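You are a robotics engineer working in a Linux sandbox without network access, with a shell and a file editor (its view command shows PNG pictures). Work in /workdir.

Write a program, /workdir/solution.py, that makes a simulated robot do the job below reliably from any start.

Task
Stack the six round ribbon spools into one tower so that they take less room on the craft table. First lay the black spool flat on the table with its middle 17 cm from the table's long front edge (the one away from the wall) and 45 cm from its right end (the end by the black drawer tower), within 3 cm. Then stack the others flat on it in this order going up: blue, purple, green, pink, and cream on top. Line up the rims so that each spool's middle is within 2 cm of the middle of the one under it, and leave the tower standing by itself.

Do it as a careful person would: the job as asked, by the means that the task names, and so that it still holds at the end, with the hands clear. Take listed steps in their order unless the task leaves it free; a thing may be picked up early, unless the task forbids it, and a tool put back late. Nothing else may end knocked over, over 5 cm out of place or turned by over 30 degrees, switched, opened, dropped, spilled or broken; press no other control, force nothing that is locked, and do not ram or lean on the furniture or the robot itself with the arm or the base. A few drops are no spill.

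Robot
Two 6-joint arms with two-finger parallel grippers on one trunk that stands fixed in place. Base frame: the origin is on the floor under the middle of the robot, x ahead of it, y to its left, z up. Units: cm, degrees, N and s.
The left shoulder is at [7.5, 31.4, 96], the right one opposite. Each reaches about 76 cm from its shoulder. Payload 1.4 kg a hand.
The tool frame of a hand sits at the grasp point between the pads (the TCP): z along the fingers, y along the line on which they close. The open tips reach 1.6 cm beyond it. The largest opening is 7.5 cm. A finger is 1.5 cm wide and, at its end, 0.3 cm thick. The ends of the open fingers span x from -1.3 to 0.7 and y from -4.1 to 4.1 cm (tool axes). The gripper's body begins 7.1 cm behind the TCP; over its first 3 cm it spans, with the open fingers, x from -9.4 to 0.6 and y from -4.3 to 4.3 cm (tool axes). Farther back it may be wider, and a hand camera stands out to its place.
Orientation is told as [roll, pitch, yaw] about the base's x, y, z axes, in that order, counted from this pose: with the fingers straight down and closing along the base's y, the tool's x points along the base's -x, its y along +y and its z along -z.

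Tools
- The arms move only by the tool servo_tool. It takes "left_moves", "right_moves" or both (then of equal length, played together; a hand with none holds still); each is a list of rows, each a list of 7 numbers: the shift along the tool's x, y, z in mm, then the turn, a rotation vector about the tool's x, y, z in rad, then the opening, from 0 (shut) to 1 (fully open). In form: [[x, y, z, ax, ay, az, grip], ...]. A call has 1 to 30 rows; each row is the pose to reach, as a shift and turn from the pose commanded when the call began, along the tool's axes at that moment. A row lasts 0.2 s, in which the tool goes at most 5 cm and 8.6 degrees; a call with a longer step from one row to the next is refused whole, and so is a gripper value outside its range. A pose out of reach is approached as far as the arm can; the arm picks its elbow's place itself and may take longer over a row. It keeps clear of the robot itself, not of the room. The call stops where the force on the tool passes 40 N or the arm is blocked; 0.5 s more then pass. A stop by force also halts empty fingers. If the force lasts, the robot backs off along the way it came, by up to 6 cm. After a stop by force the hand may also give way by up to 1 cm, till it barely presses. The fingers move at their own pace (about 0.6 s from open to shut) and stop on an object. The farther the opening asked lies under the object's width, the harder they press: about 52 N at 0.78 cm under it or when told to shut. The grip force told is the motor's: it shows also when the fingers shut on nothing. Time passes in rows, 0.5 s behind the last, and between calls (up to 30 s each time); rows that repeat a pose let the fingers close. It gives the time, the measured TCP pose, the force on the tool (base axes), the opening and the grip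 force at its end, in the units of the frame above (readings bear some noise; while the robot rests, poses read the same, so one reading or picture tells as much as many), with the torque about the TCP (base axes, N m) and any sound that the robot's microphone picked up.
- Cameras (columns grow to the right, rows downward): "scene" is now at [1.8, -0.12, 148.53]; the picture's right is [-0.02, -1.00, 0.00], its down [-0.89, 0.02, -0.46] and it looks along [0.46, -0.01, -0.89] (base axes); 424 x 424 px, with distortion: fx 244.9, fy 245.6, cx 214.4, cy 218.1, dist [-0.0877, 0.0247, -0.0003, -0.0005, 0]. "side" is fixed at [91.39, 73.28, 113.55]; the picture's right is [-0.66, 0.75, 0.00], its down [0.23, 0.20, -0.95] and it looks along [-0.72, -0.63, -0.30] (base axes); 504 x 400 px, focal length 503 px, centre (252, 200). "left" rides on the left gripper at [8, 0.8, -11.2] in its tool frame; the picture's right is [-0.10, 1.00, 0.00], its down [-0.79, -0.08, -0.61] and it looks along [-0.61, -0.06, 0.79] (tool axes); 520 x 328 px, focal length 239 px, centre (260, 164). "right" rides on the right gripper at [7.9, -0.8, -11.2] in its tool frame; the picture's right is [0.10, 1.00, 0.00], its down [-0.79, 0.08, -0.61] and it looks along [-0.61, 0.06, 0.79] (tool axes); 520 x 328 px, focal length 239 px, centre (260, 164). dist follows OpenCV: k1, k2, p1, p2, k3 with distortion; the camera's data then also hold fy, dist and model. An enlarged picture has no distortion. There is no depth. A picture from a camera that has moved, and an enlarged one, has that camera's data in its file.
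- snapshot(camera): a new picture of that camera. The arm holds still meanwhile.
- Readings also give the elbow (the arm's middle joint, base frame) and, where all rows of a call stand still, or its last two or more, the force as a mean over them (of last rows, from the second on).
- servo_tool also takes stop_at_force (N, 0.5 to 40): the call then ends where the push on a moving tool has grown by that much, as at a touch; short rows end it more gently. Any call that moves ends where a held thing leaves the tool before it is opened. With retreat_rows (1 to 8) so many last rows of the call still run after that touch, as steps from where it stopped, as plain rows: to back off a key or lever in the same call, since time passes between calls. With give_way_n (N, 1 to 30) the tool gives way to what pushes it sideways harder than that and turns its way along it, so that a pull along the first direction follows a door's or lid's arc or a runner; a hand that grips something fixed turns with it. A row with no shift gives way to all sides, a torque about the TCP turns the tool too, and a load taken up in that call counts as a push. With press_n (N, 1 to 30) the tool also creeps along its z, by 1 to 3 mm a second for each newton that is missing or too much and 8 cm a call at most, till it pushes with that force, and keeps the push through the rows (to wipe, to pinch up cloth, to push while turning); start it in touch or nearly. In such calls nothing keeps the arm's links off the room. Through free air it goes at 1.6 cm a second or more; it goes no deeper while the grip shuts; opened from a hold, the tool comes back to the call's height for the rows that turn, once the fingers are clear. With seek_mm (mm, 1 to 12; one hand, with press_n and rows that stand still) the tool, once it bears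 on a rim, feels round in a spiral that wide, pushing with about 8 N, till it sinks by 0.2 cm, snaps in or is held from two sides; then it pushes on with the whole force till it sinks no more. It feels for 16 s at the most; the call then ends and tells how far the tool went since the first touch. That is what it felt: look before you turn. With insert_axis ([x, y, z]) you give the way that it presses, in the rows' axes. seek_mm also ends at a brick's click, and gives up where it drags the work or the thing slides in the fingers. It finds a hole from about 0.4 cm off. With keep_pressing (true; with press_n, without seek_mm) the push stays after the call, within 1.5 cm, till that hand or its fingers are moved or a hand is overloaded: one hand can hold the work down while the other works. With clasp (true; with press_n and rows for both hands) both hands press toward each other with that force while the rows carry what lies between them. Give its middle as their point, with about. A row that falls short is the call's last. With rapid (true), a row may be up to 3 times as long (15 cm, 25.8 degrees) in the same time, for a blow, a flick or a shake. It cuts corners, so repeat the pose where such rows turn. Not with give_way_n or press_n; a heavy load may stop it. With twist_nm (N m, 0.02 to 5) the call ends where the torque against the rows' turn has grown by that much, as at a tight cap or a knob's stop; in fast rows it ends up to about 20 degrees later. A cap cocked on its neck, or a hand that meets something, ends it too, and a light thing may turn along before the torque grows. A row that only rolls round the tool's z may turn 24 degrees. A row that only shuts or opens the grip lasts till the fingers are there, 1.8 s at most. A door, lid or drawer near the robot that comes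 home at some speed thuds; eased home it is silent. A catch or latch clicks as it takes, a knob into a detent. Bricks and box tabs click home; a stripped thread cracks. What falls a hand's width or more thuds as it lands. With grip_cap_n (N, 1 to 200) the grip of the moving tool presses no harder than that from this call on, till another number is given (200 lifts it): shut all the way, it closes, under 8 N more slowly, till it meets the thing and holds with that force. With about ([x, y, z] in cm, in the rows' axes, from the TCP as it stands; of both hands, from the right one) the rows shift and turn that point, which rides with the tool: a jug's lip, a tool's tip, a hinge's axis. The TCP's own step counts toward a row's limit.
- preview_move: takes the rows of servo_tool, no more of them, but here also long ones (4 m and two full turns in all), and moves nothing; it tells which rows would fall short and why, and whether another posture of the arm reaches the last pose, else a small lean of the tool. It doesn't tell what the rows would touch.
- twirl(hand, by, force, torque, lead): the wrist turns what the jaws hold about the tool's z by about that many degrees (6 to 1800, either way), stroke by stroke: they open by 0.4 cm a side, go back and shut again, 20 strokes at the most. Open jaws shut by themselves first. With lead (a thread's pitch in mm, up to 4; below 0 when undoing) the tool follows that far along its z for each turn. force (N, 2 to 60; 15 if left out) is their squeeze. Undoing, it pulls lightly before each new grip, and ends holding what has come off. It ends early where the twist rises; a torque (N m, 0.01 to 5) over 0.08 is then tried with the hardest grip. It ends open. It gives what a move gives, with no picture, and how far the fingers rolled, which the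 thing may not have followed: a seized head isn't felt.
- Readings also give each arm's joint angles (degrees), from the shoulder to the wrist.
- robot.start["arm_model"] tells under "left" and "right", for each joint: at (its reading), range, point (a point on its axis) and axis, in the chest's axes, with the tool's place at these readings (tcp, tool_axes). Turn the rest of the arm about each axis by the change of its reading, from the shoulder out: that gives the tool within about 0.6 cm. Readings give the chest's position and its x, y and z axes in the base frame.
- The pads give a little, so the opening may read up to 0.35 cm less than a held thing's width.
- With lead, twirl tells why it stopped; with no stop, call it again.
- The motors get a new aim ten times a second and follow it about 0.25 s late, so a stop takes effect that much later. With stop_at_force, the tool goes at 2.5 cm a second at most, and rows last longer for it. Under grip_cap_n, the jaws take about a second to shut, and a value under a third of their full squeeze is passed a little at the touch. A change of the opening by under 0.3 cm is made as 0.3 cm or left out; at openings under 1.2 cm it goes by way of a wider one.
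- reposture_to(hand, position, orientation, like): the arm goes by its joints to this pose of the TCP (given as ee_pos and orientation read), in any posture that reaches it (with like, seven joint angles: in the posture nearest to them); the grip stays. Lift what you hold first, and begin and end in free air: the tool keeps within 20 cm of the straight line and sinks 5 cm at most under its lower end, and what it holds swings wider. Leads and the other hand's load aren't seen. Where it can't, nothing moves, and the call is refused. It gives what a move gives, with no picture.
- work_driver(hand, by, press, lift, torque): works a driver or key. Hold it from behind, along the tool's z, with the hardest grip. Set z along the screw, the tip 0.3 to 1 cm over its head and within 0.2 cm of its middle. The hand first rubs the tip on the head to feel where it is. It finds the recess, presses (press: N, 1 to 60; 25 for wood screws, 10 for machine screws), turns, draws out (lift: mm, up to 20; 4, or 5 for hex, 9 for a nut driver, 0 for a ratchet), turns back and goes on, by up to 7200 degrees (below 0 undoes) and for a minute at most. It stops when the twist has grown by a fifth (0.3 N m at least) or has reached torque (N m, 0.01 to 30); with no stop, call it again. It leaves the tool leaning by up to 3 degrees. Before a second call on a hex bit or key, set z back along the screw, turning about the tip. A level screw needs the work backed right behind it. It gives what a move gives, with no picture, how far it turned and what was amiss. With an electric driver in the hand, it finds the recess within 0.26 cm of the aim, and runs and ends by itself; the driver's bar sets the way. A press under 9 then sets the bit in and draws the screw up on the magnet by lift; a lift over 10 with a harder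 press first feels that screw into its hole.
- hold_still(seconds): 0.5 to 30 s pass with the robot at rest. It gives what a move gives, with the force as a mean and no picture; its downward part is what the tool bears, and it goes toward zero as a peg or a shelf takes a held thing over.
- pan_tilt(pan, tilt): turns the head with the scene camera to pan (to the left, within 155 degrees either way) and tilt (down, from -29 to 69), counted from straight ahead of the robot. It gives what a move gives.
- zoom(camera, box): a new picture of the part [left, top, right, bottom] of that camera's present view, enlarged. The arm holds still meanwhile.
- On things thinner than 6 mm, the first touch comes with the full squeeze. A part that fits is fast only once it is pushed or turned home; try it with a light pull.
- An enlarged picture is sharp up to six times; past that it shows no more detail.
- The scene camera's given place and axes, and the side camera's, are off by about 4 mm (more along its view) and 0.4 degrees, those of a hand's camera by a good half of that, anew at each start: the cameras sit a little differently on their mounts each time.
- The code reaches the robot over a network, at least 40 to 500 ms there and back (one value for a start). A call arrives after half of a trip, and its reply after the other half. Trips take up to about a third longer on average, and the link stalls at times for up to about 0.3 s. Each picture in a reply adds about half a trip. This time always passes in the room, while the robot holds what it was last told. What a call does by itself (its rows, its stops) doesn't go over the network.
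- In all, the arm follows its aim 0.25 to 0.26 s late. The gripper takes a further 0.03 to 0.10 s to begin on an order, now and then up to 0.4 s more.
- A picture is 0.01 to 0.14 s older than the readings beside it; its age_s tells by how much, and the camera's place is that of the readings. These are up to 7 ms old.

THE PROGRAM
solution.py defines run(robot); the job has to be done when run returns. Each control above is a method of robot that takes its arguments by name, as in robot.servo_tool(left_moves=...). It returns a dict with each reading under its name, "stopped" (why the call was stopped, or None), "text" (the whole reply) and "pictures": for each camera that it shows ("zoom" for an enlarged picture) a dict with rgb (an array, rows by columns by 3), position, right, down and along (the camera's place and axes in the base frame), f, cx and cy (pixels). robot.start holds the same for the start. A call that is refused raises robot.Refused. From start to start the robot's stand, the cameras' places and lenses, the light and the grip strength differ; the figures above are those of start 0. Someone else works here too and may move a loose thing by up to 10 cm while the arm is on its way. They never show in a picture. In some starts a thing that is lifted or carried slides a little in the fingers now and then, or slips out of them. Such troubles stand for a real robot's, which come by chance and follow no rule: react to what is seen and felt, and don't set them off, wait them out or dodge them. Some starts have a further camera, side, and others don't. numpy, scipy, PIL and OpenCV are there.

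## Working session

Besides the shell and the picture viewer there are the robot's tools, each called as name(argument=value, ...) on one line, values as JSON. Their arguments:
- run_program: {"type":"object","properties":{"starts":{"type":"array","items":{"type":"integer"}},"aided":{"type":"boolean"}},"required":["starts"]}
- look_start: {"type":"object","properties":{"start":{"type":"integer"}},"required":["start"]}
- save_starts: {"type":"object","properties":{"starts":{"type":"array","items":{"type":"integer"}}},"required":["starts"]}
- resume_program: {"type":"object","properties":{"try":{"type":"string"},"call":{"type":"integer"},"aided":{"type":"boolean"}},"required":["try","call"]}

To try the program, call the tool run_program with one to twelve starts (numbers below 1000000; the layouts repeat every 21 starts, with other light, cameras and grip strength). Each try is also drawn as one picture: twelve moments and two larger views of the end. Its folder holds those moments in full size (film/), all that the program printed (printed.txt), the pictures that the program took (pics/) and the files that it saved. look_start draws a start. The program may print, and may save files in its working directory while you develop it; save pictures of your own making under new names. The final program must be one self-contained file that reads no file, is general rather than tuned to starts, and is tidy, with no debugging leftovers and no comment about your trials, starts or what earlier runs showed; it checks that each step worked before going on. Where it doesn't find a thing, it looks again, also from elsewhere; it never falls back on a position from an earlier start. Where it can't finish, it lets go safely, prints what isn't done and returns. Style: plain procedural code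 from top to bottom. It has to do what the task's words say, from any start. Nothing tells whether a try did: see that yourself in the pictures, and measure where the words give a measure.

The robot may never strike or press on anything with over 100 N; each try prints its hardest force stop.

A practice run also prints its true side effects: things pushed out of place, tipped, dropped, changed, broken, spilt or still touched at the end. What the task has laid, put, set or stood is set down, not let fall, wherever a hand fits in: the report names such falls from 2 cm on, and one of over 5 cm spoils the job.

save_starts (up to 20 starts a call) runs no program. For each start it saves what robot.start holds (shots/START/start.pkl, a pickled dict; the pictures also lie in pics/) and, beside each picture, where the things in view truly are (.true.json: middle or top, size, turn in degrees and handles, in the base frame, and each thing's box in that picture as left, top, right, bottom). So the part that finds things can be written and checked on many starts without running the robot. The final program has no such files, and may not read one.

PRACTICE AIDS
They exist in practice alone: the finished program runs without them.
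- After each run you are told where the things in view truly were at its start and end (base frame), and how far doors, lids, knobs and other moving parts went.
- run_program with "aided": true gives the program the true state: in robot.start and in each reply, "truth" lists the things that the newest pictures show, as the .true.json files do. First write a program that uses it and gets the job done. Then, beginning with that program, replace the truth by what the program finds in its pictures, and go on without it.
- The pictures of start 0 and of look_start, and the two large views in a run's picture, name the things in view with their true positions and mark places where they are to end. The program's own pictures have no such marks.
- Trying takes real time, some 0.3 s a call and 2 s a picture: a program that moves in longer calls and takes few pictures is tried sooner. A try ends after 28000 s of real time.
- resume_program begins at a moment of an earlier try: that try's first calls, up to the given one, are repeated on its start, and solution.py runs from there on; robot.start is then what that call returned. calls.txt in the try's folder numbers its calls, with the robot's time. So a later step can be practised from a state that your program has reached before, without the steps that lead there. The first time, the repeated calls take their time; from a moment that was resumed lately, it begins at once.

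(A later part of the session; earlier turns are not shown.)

```bash
cd /workdir; cat > dev/summ.py <<'E'
import pickle, json, glob, numpy as np
allth={}
for s in range(40):
    d=pickle.load(open(f'shots/{s}/start.pkl','rb'))
    th={}
    for f in glob.glob(f'shots/{s}/pics/*.true.json'):
        for t in json.load(open(f))['things']:
            key=(t['name'],tuple(t.get('centre',t.get('top'))))
            th[key]=t
    sp=sorted([t['centre'][:2] for t in th.values() if t['name']=='ribbon spool'])
    off=np.array(sp[0])-[39,12]
    print(s,off,np.abs(np.array(sp)-off-np.array([[39,12],[41,0],[41,24],[43,-12],[52,0],[52,24]])).max() if len(sp)==6 else sp,'side' in d['pictures'],d['left_ee_pos'],d['right_ee_pos'],d['head pan, tilt'],d['pictures']['scene']['f'],d['pictures']['left']['f'])
    for t in th.values():
        if 'centre' in t and t['name']!='ribbon spool': allth[(t['name'],tuple(np.round(np.array(t['centre'][:2])-off,1).tolist()))]=(t.get('size'),t.get('foot_top_z'))
for k,v in sorted(allth.items()): print(k,v)
E
python3 dev/summ.py
python3 - <<'E'
import pickle, numpy as np
from PIL import Image
ims=[]
for s in [0,1,2,3,4,5]:
    d=pickle.load(open(f'/workdir/shots/{s}/start.pkl','rb'))
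    ims.append(d['pictures']['scene']['rgb'])
Image.fromarray(np.vstack([np.hstack(ims[:3]),np.hstack(ims[3:])])).save('/workdir/dev/m.png')
d=pickle.load(open(f'/workdir/shots/0/start.pkl','rb'))
a=Image.fromarray(d['pictures']['side']['rgb'][200:370,40:290]).resize((1250,850),Image.LANCZOS).save('/workdir/dev/m2.png')
E
```

```text
0 [0. 0.] 0.0 True [22.64, 49.53, 102.11] [25.97, -8.62, 99.96] [-1.0, 62.8] 244.9 239.3
1 [-5. -5.] 0.0 True [30.7, 54.75, 92.6] [26.56, -7.64, 101.75] [-0.5, 56.9] 230.6 239.3
2 [ 0. -5.] 0.0 True [24.75, 47.57, 101.14] [30.59, -13.12, 99.34] [1.6, 54.4] 213.5 239.3
3 [0. 0.] 0.0 True [32.71, 26.46, 100.82] [31.98, -9.24, 92.53] [-6.7, 63.0] 182.6 239.3
4 [-5. -5.] 0.0 True [33.29, 20.97, 95.19] [26.27, -7.15, 98.31] [1.0, 68.8] 221.7 239.3
5 [ 0. -5.] 0.0 True [25.01, 48.06, 95.63] [32.43, -7.38, 92.51] [-10.1, 63.4] 192.3 239.3
6 [0. 0.] 0.0 True [28.1, 56.97, 92.53] [32.89, -5.84, 92.47] [5.5, 54.7] 196.2 239.3
7 [-5. -5.] 0.0 True [24.97, 48.06, 99.67] [26.53, -5.94, 95.57] [-1.2, 65.2] 210.4 239.3
8 [ 0. -5.] 0.0 True [25.02, 47.76, 100.4] [32.27, -8.16, 92.48] [2.6, 49.2] 215.3 239.3
9 [0. 0.] 0.0 True [28.09, 57.15, 92.64] [31.68, -10.14, 97.69] [13.9, 67.0] 194.1 239.3
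10 [-5. -5.] 0.0 True [24.76, 47.99, 97.71] [26.6, -6.16, 96.89] [-11.3, 68.8] 193.5 239.3
11 [ 0. -5.] 0.0 True [24.88, 47.78, 99.43] [30.75, -12.7, 98.66] [-0.7, 65.0] 241.5 239.3
12 [0. 0.] 0.0 True [33.84, 26.45, 100.85] [26.7, -5.48, 99.2] [-1.8, 49.6] 238.5 239.3
13 [-5. -5.] 0.0 True [24.9, 47.94, 96.53] [31.73, -10.15, 97.49] [6.9, 68.8] 203.2 239.3
14 [ 0. -5.] 0.0 True [33.23, 21.39, 97.7] [37.15, -13.11, 92.47] [2.3, 57.0] 213.6 239.3
15 [-5. -5.] 0.0 True [33.46, 21.0, 92.46] [31.66, -10.21, 92.48] [4.6, 60.4] 179.8 239.3
16 [ 0. -5.] 0.0 True [24.89, 47.79, 97.1] [31.5, -11.03, 94.59] [-2.6, 57.1] 201.3 239.3
17 [ 0. -5.] 0.0 True [31.06, 54.65, 92.71] [35.92, -16.14, 92.47] [-5.1, 68.1] 217.5 239.3
18 [ 0. -5.] 0.0 True [24.91, 47.81, 96.17] [26.19, -7.86, 99.46] [-11.2, 55.5] 234.6 239.3
19 [ 0. -5.] 0.0 True [31.08, 54.66, 92.65] [36.09, -15.81, 92.49] [2.3, 51.2] 207.7 239.3
20 [ 0. -5.] 0.0 True [24.94, 47.79, 98.84] [30.45, -13.55, 99.7] [-2.1, 60.4] 211.0 239.3
21 [0. 0.] 0.0 True [22.85, 49.7, 100.22] [33.01, -5.17, 92.46] [-6.2, 67.8] 219.3 239.3
22 [-5. -5.] 0.0 True [35.63, 17.09, 94.66] [30.78, -12.94, 100.15] [-16.9, 52.4] 179.3 239.3
23 [ 0. -5.] 0.0 True [25.07, 48.02, 95.83] [25.73, -8.85, 100.79] [-5.9, 61.4] 201.4 239.3
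24 [0. 0.] 0.0 True [35.11, 25.82, 92.46] [26.61, -7.34, 100.51] [-1.7, 51.3] 204.0 239.3
25 [-5. -5.] 0.0 True [32.69, 22.11, 95.91] [26.09, -7.74, 100.73] [-1.4, 62.0] 197.2 239.3
26 [ 0. -5.] 0.0 True [30.77, 54.39, 92.77] [31.51, -10.65, 95.02] [5.0, 52.0] 190.4 239.3
27 [0. 0.] 0.0 True [32.04, 23.09, 97.41] [32.03, -8.97, 92.47] [8.3, 60.2] 211.0 239.3
28 [-5. -5.] 0.0 True [24.95, 48.0, 98.54] [26.47, -6.19, 98.06] [4.1, 68.1] 208.1 239.3
29 [ 0. -5.] 0.0 True [24.85, 47.78, 100.8] [30.81, -12.8, 97.28] [-7.2, 50.5] 198.6 239.3
30 [0. 0.] 0.0 True [22.87, 49.67, 98.28] [26.53, -6.15, 97.48] [-6.9, 61.0] 237.6 239.3
31 [-5. -5.] 0.0 True [36.3, 16.08, 92.47] [37.4, -12.7, 92.46] [7.1, 68.8] 179.7 239.3
32 [ 0. -5.] 0.0 True [30.94, 54.42, 94.74] [32.14, -8.61, 92.56] [-9.4, 68.0] 234.7 239.3
33 [0. 0.] 0.0 True [23.07, 49.94, 98.26] [33.03, -4.6, 92.54] [11.4, 61.4] 204.2 239.3
34 [-5. -5.] 0.0 True [24.9, 47.97, 97.11] [32.43, -7.59, 92.52] [5.0, 61.3] 209.2 239.3
35 [ 0. -5.] 0.0 True [24.95, 47.85, 98.48] [36.84, -13.91, 92.49] [4.1, 48.9] 187.7 239.3
36 [-5. -5.] 0.0 True [24.74, 48.07, 101.05] [37.45, -12.52, 92.47] [-2.6, 61.1] 243.3 239.3
37 [ 0. -5.] 0.0 True [40.77, 24.87, 92.55] [31.17, -11.81, 94.63] [-9.8, 47.7] 185.5 239.3
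38 [ 0. -5.] 0.0 True [30.92, 54.58, 95.41] [32.13, -8.65, 95.76] [-2.3, 60.6] 214.5 239.3
39 [ 0. -5.] 0.0 True [24.95, 47.89, 97.43] [32.28, -7.87, 92.49] [-14.5, 64.9] 177.9 239.3
('bone folder', (64.5, -3.3)) ([17.0, 2.2, 0.5], [75.0, 75.5])
('card sheet', (75.9, 61.1)) (None, None)
('eraser', (75.0, -3.5)) ([6.2, 2.2, 1.2], [75.0, 76.2])
('ivory paper rosebud', (75.6, 37.4)) ([2.0, 1.9, 1.0], [75.2, 76.2])
('pale pink paper rosebud', (78.9, 35.8)) ([2.0, 1.9, 1.1], [75.2, 76.3])
('paper glue bottle', (68.0, 10.0)) ([3.4, 3.4, 11.3], [75.0, 86.3])
('pencil', (62.5, -22.0)) ([17.2, 0.8, 0.8], [75.0, 75.8])
('rose picture panel', (70.1, 65.0)) ([10.6, 14.0, 0.1], [75.2, 75.4])
('small pale pink paper rose', (76.6, 34.9)) ([2.7, 2.7, 1.4], [75.2, 76.6])
('small pale pink paper rose', (77.8, 37.8)) ([2.7, 2.6, 1.4], [75.2, 76.6])
('small pale pink paper rose', (79.7, 38.8)) ([2.5, 2.7, 1.3], [74.5, 78.3])
('small pale pink paper rose', (80.0, 33.8)) ([2.6, 2.6, 1.3], [75.2, 76.5])
('tacky glue bottle', (77.0, 12.0)) ([4.2, 4.2, 13.1], [75.0, 88.1])
```

View /workdir/dev/m.png

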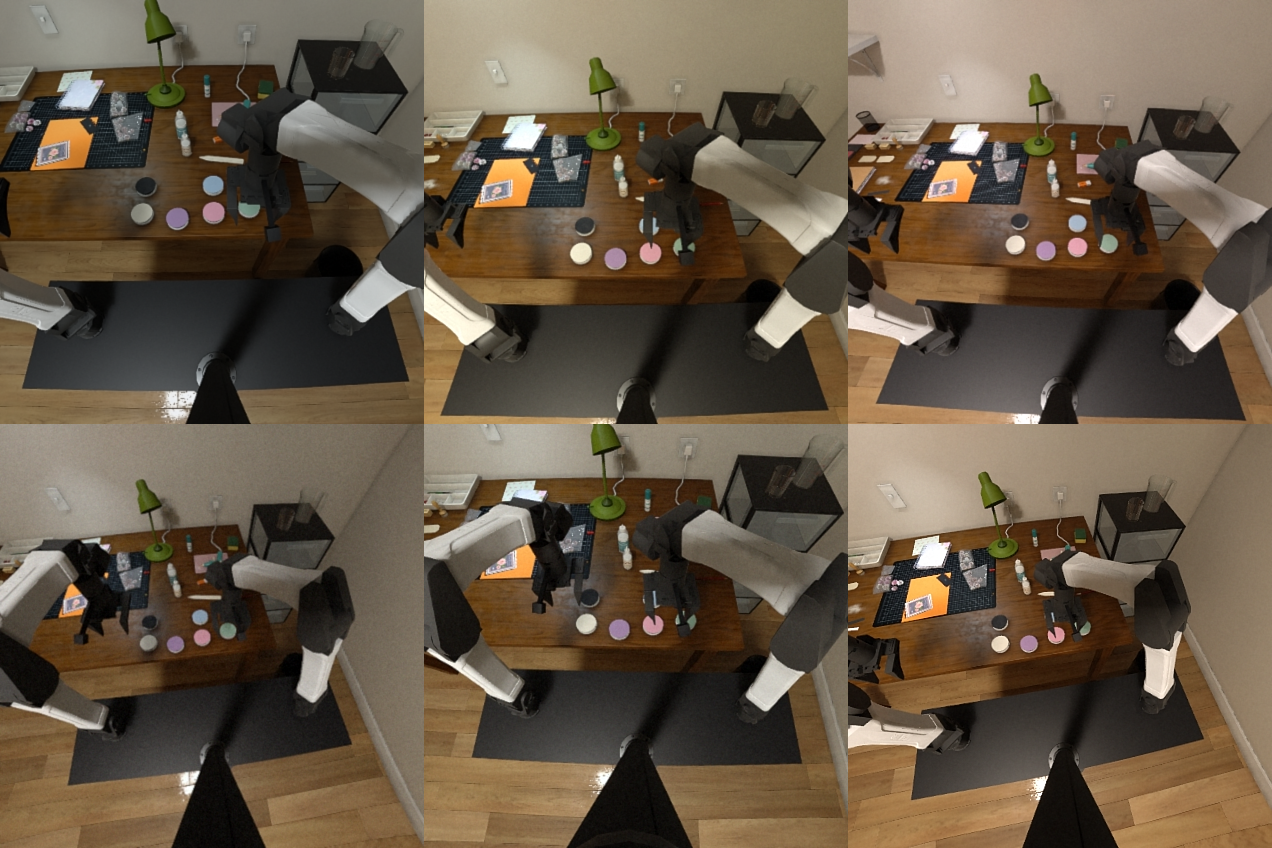

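View /workdir/dev/m2.png

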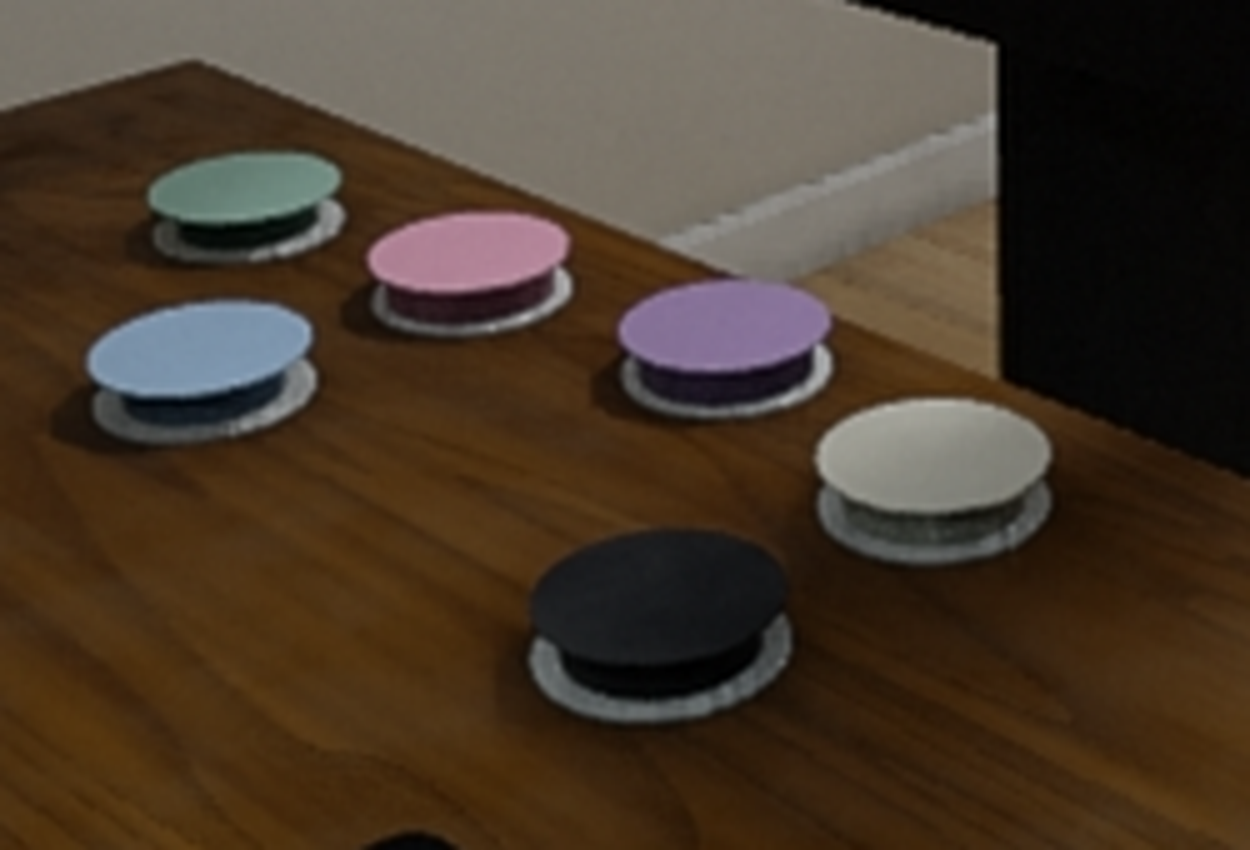

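```bash
cd /workdir; python3 - <<'E'
import pickle, numpy as np
from PIL import Image
ims=[]
for s,c in [(3,'left'),(3,'right'),(14,'left'),(14,'right'),(31,'left'),(31,'right')]:
    d=pickle.load(open(f'/workdir/shots/{s}/start.pkl','rb'))
    ims.append(d['pictures'][c]['rgb'])
Image.fromarray(np.vstack([np.hstack(ims[:2]),np.hstack(ims[2:4]),np.hstack(ims[4:])])).save('/workdir/dev/m.png')
E
python3 -c "import cv2,scipy,numpy;print(cv2.__version__,scipy.__version__,numpy.__version__)"; pip list 2>/dev/null | head -40
```

```text
4.12.0 1.16.1 2.3.5
```

View /workdir/dev/m.png

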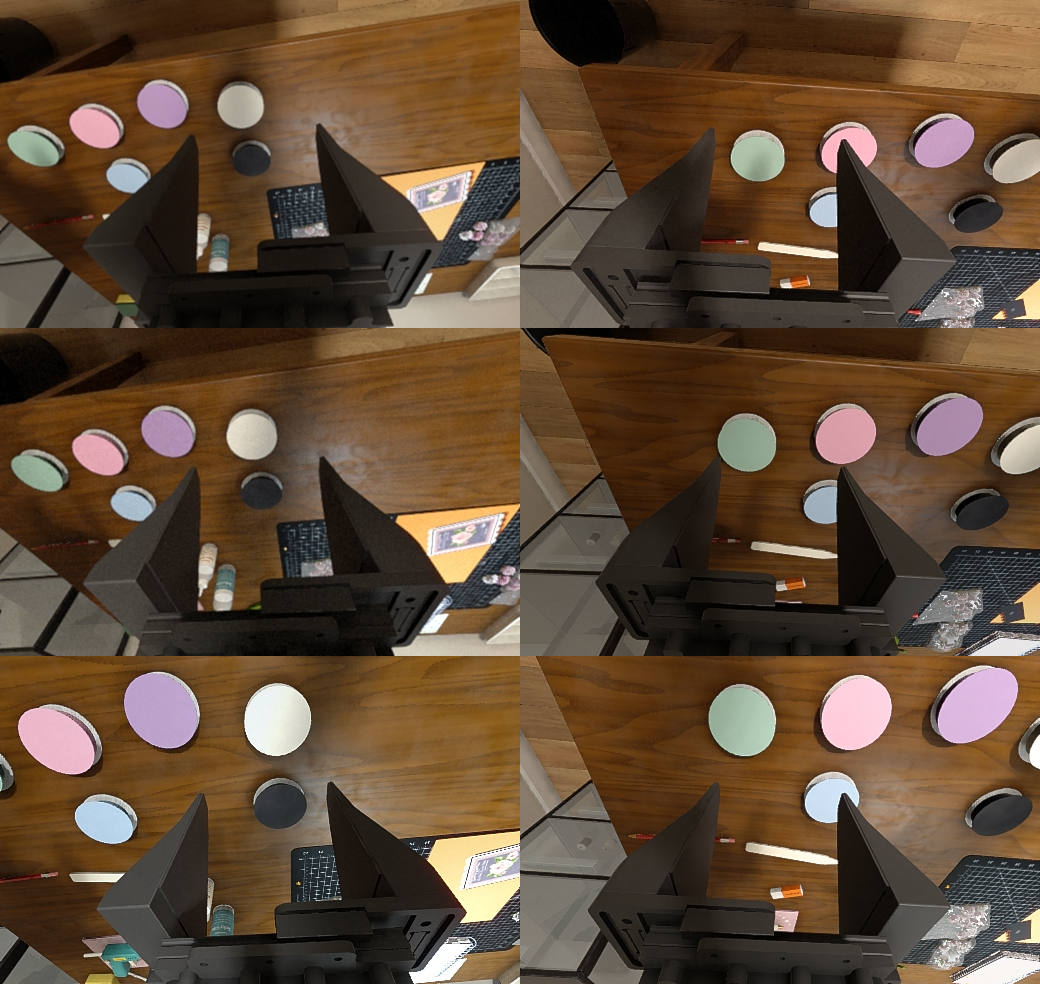

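```bash
cd /workdir; cat > dev/base.py <<'E'
import numpy as np, cv2, pickle, time
from scipy.spatial.transform import Rotation as Rot
np.set_printoptions(precision=2, suppress=True, linewidth=200)
R0=np.diag([-1.,1,-1])
LOG=[]
def pose(r,h):
    return np.array(r[h+'_ee_pos'],float), Rot.from_euler('xyz',r[h+'_orientation'],degrees=True).as_matrix()@R0
def tool(yaw,tilt):
    return Rot.from_euler('yz',[-tilt,yaw],degrees=True).as_matrix()@R0
def rows_for(R,dp,dR,grip,step=3.0,turn=6.0,hold=0):
    v=R.T@dp*10; w=R.T@Rot.from_matrix(dR).as_rotvec()
    n=int(max(1,np.ceil(np.linalg.norm(dp)/step),np.ceil(np.degrees(np.linalg.norm(w))/turn)))
    rows=[[*(v*k/n),*(w*k/n),grip] for k in range(1,n+1)]
    return [[float(a) for a in r] for r in rows+[rows[-1]]*hold]
def log(tag,r):
    LOG.append((tag,r)); return r
def dump():
    pickle.dump(LOG,open('log.pkl','wb'))
E
cat > dev/exp1.py <<'E'
def run(robot):
    r=log('start',robot.start)
    print([k for k in dir(robot) if not k.startswith('_')])
    z=log('zside',robot.zoom(camera='side',box=[340,0,504,160]))
    print(z.keys(), z['text'], {k:(v if k!='rgb' else v.shape) for k,v in z['pictures']['zoom'].items()})
    log('zside2',robot.zoom(camera='side',box=[70,0,234,160]))
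    p,R=pose(r,'right')
    r=log('park',robot.servo_tool(right_moves=rows_for(R,np.array([20,-48,105.])-p,np.eye(3),1)))
    print(r['text'], r['pictures'].keys(), r.keys())
    r=log('head',robot.pan_tilt(pan=0,tilt=58)); print(r['text'], r['pictures'].keys())
    z=log('zs',robot.zoom(camera='scene',box=[120,160,330,280]))
    print({k:(v if k!='rgb' else v.shape) for k,v in z['pictures']['zoom'].items()})
    p,R=pose(r,'left')
    for tp,yaw,tilt in [([48,24,90],-7,25),([52,24,82],-7,25),([52,24,80],-7,25)]:
        Rt=tool(yaw,tilt); tp=np.array(tp,float)
        rows=rows_for(R,tp-p,Rt@R.T,1)
        print(robot.preview_move(left_moves=rows)['text'])
        r=log('go',robot.servo_tool(left_moves=rows)); p,R=tp,Rt
        print(r['text'], r['pictures'].keys())
    log('zl',robot.zoom(camera='left',box=[150,60,370,220]))
    log('zside',robot.zoom(camera='side',box=[60,150,310,380]))
    dump()
E
cat dev/base.py dev/exp1.py > solution.py
```

```text
(no output)
```

run_program(starts=[0], aided=true)

```text
start 0: the program ran to its end; ended at 10 s after 13 calls; force stops 0; side effects: none; picture: runs/003_start0/film.png
truly, at the start (base frame, cm): ribbon spool middle [52.0, 24.0, 75.9], turned -90.0 degrees; craft table front strip top [46.5, 55.0, 75.0], turned -90.0 degrees; ribbon spool middle [52.0, 0.0, 75.9], turned -90.0 degrees; ribbon spool middle [39.0, 12.0, 75.9], turned -90.0 degrees; ribbon spool middle [43.0, -12.0, 75.9], turned -90.0 degrees; ribbon spool middle [41.0, 0.0, 75.9], turned -90.0 degrees; ribbon spool middle [41.0, 24.0, 75.9], turned -90.0 degrees
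truly, at the end (base frame, cm): ribbon spool middle [52.0, 24.0, 75.9], turned -90.0 degrees; craft table front strip top [46.5, 55.0, 75.0], turned -90.0 degrees; ribbon spool middle [52.0, 0.0, 75.9], turned -90.0 degrees; ribbon spool middle [39.0, 12.0, 75.9], turned -90.0 degrees; ribbon spool middle [43.0, -12.0, 75.9], turned -90.0 degrees; ribbon spool middle [41.0, 0.0, 75.9], turned -90.0 degrees; ribbon spool middle [41.0, 24.0, 75.9], turned -90.0 degrees; paper glue bottle middle [68.0, 10.0, 80.6], turned 80.0 degrees; small pale pink paper rose middle [76.6, 34.9, 75.9], turned 89.0 degrees; tacky glue bottle middle [77.0, 12.0, 81.5], turned 85.0 degrees; small pale pink paper rose middle [77.8, 37.8, 75.9], turned -120.0 degrees; small pale pink paper rose middle [80.0, 33.8, 75.9], turned 96.0 degrees; bone folder middle [64.5, -3.3, 75.2], turned 82.0 degrees; small pale pink paper rose middle [79.7, 38.8, 76.4], turned 119.0 degrees; medium pale pink paper rose middle [81.0, 36.6, 76.0], turned -117.0 degrees; bag of pale pink roses middle [82.7, 35.8, 75.8]
: 189.7, 'cy': 207.9, 'age_s': 0.037, 'rgb': (424, 424, 3)}
every row is in reach
time: 7.5
left_ee_pos: [47.79, 24.16, 90.03]
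left_orientation: [-0.2, -24.9, -7.0]
left_contact_force: [1.4, 0.9, 0.9]
left_ft_torque: [-0.04, 0.09, -0.11]
left_grip_width: 7.49
left_grasp_force: 0.1
left_joint angles: [7.9, 21.8, 0.0, 97.6, 35.7, 90.2, 0.9]
left_elbow: [17.7, 28.39, 120.49]
right_ee_pos: [22.42, -33.13, 102.8]
right_orientation: [-0.6, -0.3, 0.0]
right_contact_force: [2.0, 0.4, 0.1]
right_ft_torque: [-0.09, -0.02, -0.04]
right_grip_width: 7.49
right_grasp_force: 0.0
right_joint angles: [-8.1, -12.7, 0.0, 104.8, 87.6, 90.6, -8.1]
right_elbow: [2.19, -29.49, 121.8]
left joints allow a turn about the tool's z of: [120.0, -120.0]
chest position: [0.01, 0.01, 96.0]
chest axes: [[1.0, 0.0, 0.0], [0.0, 1.0, 0.0], [0.0, 0.0, 1.0]]
head pan, tilt: [0.0, 58.0] dict_keys([])
every row is in reach
time: 8.8
left_ee_pos: [51.66, 23.73, 82.32]
left_orientation: [-0.3, -25.0, -6.8]
left_contact_force: [-8.2, 0.8, 1.1]
left_ft_torque: [0.03, 0.05, 0.03]
left_grip_width: 7.49
left_grasp_force: 0.0
left_joint angles: [7.8, 35.8, 0.0, 94.9, 24.3, 90.1, 0.8]
left_elbow: [23.3, 27.59, 117.39]
right_ee_pos: [22.41, -33.13, 102.8]
right_orientation: [-0.6, -0.3, 0.0]
right_contact_force: [1.5, 0.3, 0.7]
right_ft_torque: [-0.09, -0.04, -0.01]
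right_grip_width: 7.49
right_grasp_force: 0.1
right_joint angles: [-8.1, -12.7, 0.0, 104.8, 87.6, 90.6, -8.1]
right_elbow: [2.19, -29.49, 121.8]
left joints allow a turn about the tool's z of: [120.0, -120.0]
chest position: [0.01, 0.01, 96.0]
chest axes: [[1.0, 0.0, 0.0], [0.0, 1.0, 0.0], [0.0, 0.0, 1.0]]
head pan, tilt: [0.0, 58.0] dict_keys([])
every row is in reach
time: 9.8
left_ee_pos: [52.29, 23.75, 80.8]
left_orientation: [-0.3, -25.9, -6.8]
left_contact_force: [0.9, 0.3, 1.5]
left_ft_torque: [0.0, 0.04, 0.01]
left_grip_width: 7.49
left_grasp_force: 0.1
left_joint angles: [7.7, 38.0, 0.0, 95.3, 20.8, 90.1, 0.8]
left_elbow: [24.1, 27.62, 116.81]
right_ee_pos: [22.41, -33.12, 102.8]
right_orientation: [-0.6, -0.3, 0.0]
right_contact_force: [1.2, 0.8, 1.6]
right_ft_torque: [-0.07, -0.02, -0.05]
right_grip_width: 7.49
right_grasp_force: 0.0
right_joint angles: [-8.1, -12.7, 0.0, 104.8, 87.6, 90.6, -8.1]
right_elbow: [2.19, -29.49, 121.8]
left joints allow a turn about the tool's z of: [120.0, -120.0]
chest position: [0.01, 0.01, 96.0]
chest axes: [[1.0, 0.0, 0.0], [0.0, 1.0, 0.0], [0.0, 0.0, 1.0]]
head pan, tilt: [0.0, 58.0] dict_keys([])
```

```bash
cd /workdir; ls -R runs | head -50; cat runs/003_start0/calls.txt; head -70 runs/003_start0/printed.txt | cut -c1-600
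```

```text
runs:
003_start0

runs/003_start0:
calls.txt
film
film.png
log.pkl
pics
printed.txt
solution.py

runs/003_start0/film:
00_0s.png
01_0s.png
02_0s.png
03_7s.png
04_7s.png
05_7s.png
06_7s.png
07_7s.png
08_7s.png
09_10s.png
10_10s.png
11_10s.png

runs/003_start0/pics:
000_left.json
000_left.png
000_right.json
000_right.png
000_scene.json
000_scene.png
000_side.json
000_side.png
001_zoom.json
001_zoom.png
002_zoom.json
002_zoom.png
005_zoom.json
005_zoom.png
013_zoom.json
013_zoom.png
014_zoom.json
014_zoom.png
1 0.1 s zoom
2 0.3 s zoom
3 2.8 s servo_tool
4 3.9 s pan_tilt
5 4.1 s zoom
6 4.2 s preview_move
7 7.5 s servo_tool
8 7.6 s preview_move
9 8.8 s servo_tool
10 8.9 s preview_move
11 9.8 s servo_tool
12 9.9 s zoom
13 10.1 s zoom
['Refused', 'start']
dict_keys(['stopped', 'text', '2.50 times; it has an f, cx and cy of its own', 'truth', 'pictures']) 2.50 times; it has an f, cx and cy of its own {'position': array([ 91.39,  73.28, 113.55]), 'right': array([-0.66,  0.75,  0.  ]), 'down': array([ 0.23,  0.2 , -0.95]), 'along': array([-0.72, -0.63, -0.3 ]), 'f': 1256.9, 'cx': -126.0, 'cy': 500.0, 'age_s': 0.08, 'rgb': (400, 504, 3)}
time: 2.8
left_ee_pos: [22.64, 49.53, 102.11]
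left_orientation: [0.9, 0.0, 0.1]
left_contact_force: [0.4, 0.1, -0.4]
left_ft_torque: [-0.04, 0.0, 0.0]
left_grip_width: 7.49
left_grasp_force: 0.0
left_joint angles: [-42.5, 3.3, 0.0, 91.8, 84.2, 90.6, -42.4]
left_elbow: [8.62, 32.39, 122.41]
right_ee_pos: [22.43, -33.13, 102.8]
right_orientation: [-0.6, -0.3, 0.0]
right_contact_force: [2.8, 0.9, 0.9]
right_ft_torque: [-0.05, 0.01, -0.03]
right_grip_width: 7.49
right_grasp_force: 0.0
right_joint angles: [-8.1, -12.7, 0.0, 104.8, 87.5, 90.6, -8.1]
right_elbow: [2.19, -29.49, 121.8]
right hand out of reach, approached as far as the arm can: row 9 (row 9: joint 4 at its end (1 is at the shoulder); short by 1.0 cm and 0.0 degrees)
right joints allow a turn about the tool's z of: [50.0, -30.0]
chest position: [0.01, 0.01, 96.0]
chest axes: [[1.0, 0.0, 0.0], [0.0, 1.0, 0.0], [0.0, 0.0, 1.0]]
head pan, tilt: [-1.0, 62.8] dict_keys([]) dict_keys(['stopped', 'text', 'time', 'left_ee_pos', 'left_orientation', 'left_contact_force', 'left_ft_torque', 'left_grip_width', 'left_grasp_force', 'left_joint angles', 'left_elbow', 'right_ee_pos', 'right_orientation', 'right_contact_force', 'right_ft_torque', 'right_grip_width', 'right_grasp_force', 'right_joint angles', 'right_elbow', 'right hand out of reach, approached as far as the arm can', "right joints allow a turn about the tool's z of", 'chest position', 'chest axes', 'head pan, tilt', 'truth', 'pictures'])
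time: 3.9
left_ee_pos: [22.64, 49.53, 102.11]
left_orientation: [0.9, 0.0, 0.1]
left_contact_force: [0.2, 0.2, 0.3]
left_ft_torque: [0.0, 0.0, -0.02]
left_grip_width: 7.49
left_grasp_force: 0.1
left_joint angles: [-42.5, 3.3, 0.0, 91.8, 84.2, 90.6, -42.4]
left_elbow: [8.62, 32.39, 122.41]
right_ee_pos: [22.42, -33.13, 102.8]
right_orientation: [-0.6, -0.3, 0.0]
right_contact_force: [2.0, 0.4, 0.7]
right_ft_torque: [-0.07, -0.08, -0.01]
right_grip_width: 7.49
right_grasp_force: 0.0
right_joint angles: [-8.1, -12.7, 0.0, 104.8, 87.5, 90.6, -8.1]
right_elbow: [2.19, -29.49, 121.8]
chest position: [0.01, 0.01, 96.0]
chest axes: [[1.0, 0.0, 0.0], [0.0, 1.0, 0.0], [0.0, 0.0, 1.0]]
head pan, tilt: [0.0, 58.0] dict_keys([])
{'position': array([  2.35,   0.  , 149.08]), 'right': array([ 0., -1.,  0.]), 'down': array([-0.85, -0.  , -0.53]), 'along': array([ 0.53,  0.  , -0.85]), 'f': 483.7, 'cx': 189.7, 'cy': 207.9, 'age_s': 0.037, 'rgb': (424, 424, 3)}
every row is in reach
time: 7.5
left_ee_pos: [47.79, 24.16, 90.03]
left_orientation: [-0.2, -24.9, -7.0]
left_contact_force: [1.4, 0.9, 0.9]
left_ft_torque: [-0.04, 0.09, -0.11]
left_grip_width: 7.49
left_grasp_force: 0.1
left_joint angles: [7.9, 21.8, 0.0, 97.6, 35.7, 90.2, 0.9]
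left_elbow: [17.7, 28.39, 120.49]
right_ee_pos: [22.42, -33.13, 102.8]
right_orientation: [-0.6, -0.3, 0.0]
right_contact_force: [2.0, 0.4, 0.1]
right_ft_torque: [-0.09, -0.02, -0.04]
right_grip_width: 7.49
right_grasp_force: 0.0
right_joint angles: [-8.1, -12.7, 0.0, 104.8, 87.6, 90.6, -8.1]
right_elbow: [2.19, -29.49, 121.8]
left joints allow a turn about the tool's z of: [120.0, -120.0]
chest position: [0.01, 0.01, 96.0]
chest axes: [[1.0, 0.0, 0.0], [0.0, 1.0, 0.0], [0.0, 0.0, 1.0]]
head pan, tilt: [0.0, 58.0] dict_keys([])
every row is in reach
time: 8.8
left_ee_pos: [51.66, 23.73, 82.32]
```

```bash
cd /workdir; cat > dev/mont.py <<'E'
import sys, numpy as np
from PIL import Image
def mont(ims,cols,out='/workdir/dev/m.png',scale=1):
    ims=[Image.open(i).convert('RGB') if isinstance(i,str) else Image.fromarray(np.ascontiguousarray(i)) for i in ims]
    if scale!=1: ims=[i.resize((int(i.width*scale),int(i.height*scale)),Image.LANCZOS) for i in ims]
    w=max(i.width for i in ims);h=max(i.height for i in ims)
    rows=(len(ims)+cols-1)//cols
    M=Image.new('RGB',(w*cols,h*rows))
    for k,i in enumerate(ims): M.paste(i,(k%cols*w,k//cols*h))
    M.save(out)
if __name__=='__main__':
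    mont(sys.argv[2:],int(sys.argv[1]))
E
python3 dev/mont.py 3 runs/003_start0/pics/0*zoom.png runs/003_start0/film/11_10s.png
```

```text
(no output)
```

View /workdir/dev/m.png

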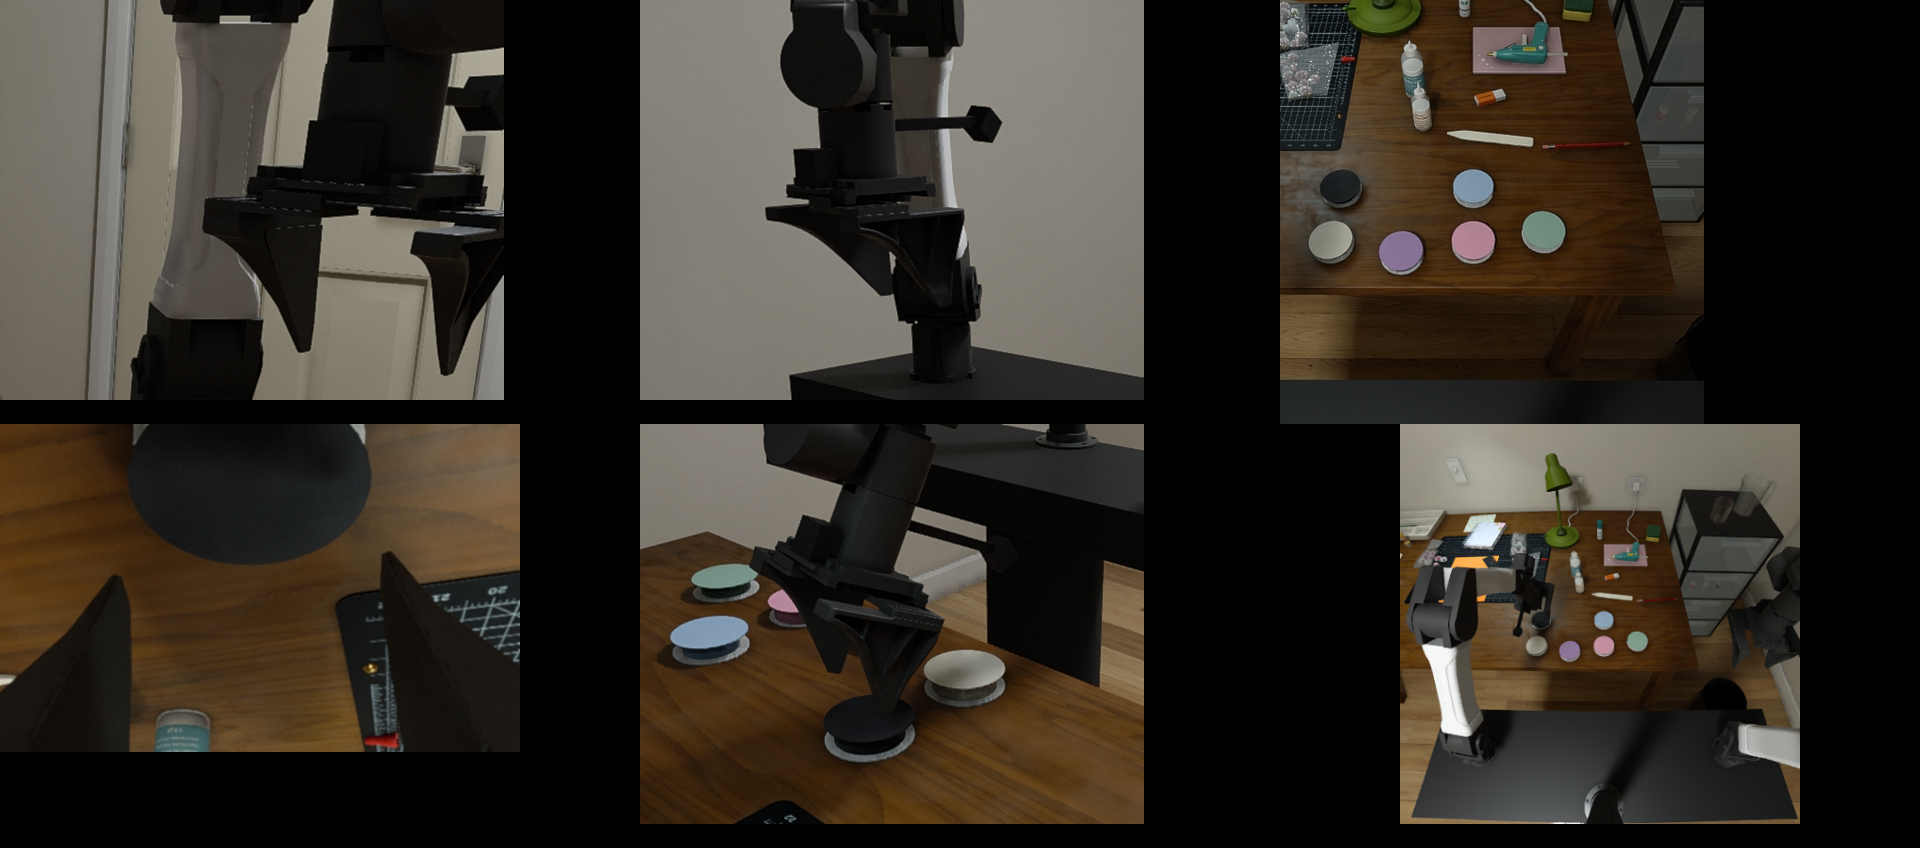

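```bash
cd /workdir; cat > dev/exp2.py <<'E'
def run(robot):
    r=log('start',robot.start)
    sp=sorted([t['centre'] for t in r['truth'] if t['name']=='ribbon spool']) if isinstance(r['truth'],list) else print(r['truth'])
    off=np.array(sp[0])-[39,12,75.9]
    S=dict(black=[52,24],blue=[52,0],purple=[39,12],green=[43,-12],pink=[41,0],cream=[41,24])
    p,R=pose(r,'right')
    r=log('park',robot.servo_tool(right_moves=rows_for(R,np.array([24,-42,103.])-p,np.eye(3),1)))
    r=log('head',robot.pan_tilt(pan=0,tilt=58))
    log('zs',robot.zoom(camera='scene',box=[130,140,310,320]))
    p,R=pose(r,'left')
    for name,tilt in [('black',20),('blue',25),('purple',10),('green',30),('pink',20),('cream',0)]:
        c=np.array([*S[name],76.8])+off
        yaw=np.degrees(np.arctan2(c[1]-30,c[0]-6))
        Rt=tool(yaw,tilt)
        for h,back in [(12,6),(4,1.5),(10,0)]:
            tp=c+[-back*np.cos(np.radians(yaw)),-back*np.sin(np.radians(yaw)),h]
            r=log(f'go {name} {h}',robot.servo_tool(left_moves=rows_for(R,tp-p,Rt@R.T,1,hold=1))); p,R=tp,Rt
            print(name,h,np.array(r['left_ee_pos'])-tp,r['left_orientation'],round(yaw,1),r['left_joint angles'],r['left_contact_force'],[k for k in r if 'reach' in k])
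            if h!=10: log(f'snap {name} {h}',robot.snapshot(camera='left'))
            if h==4: log(f'zoom {name} {h}',robot.zoom(camera='left',box=[130,10,390,174]))
    dump()
E
cat dev/base.py dev/exp2.py > solution.py
```

```text
(no output)
```

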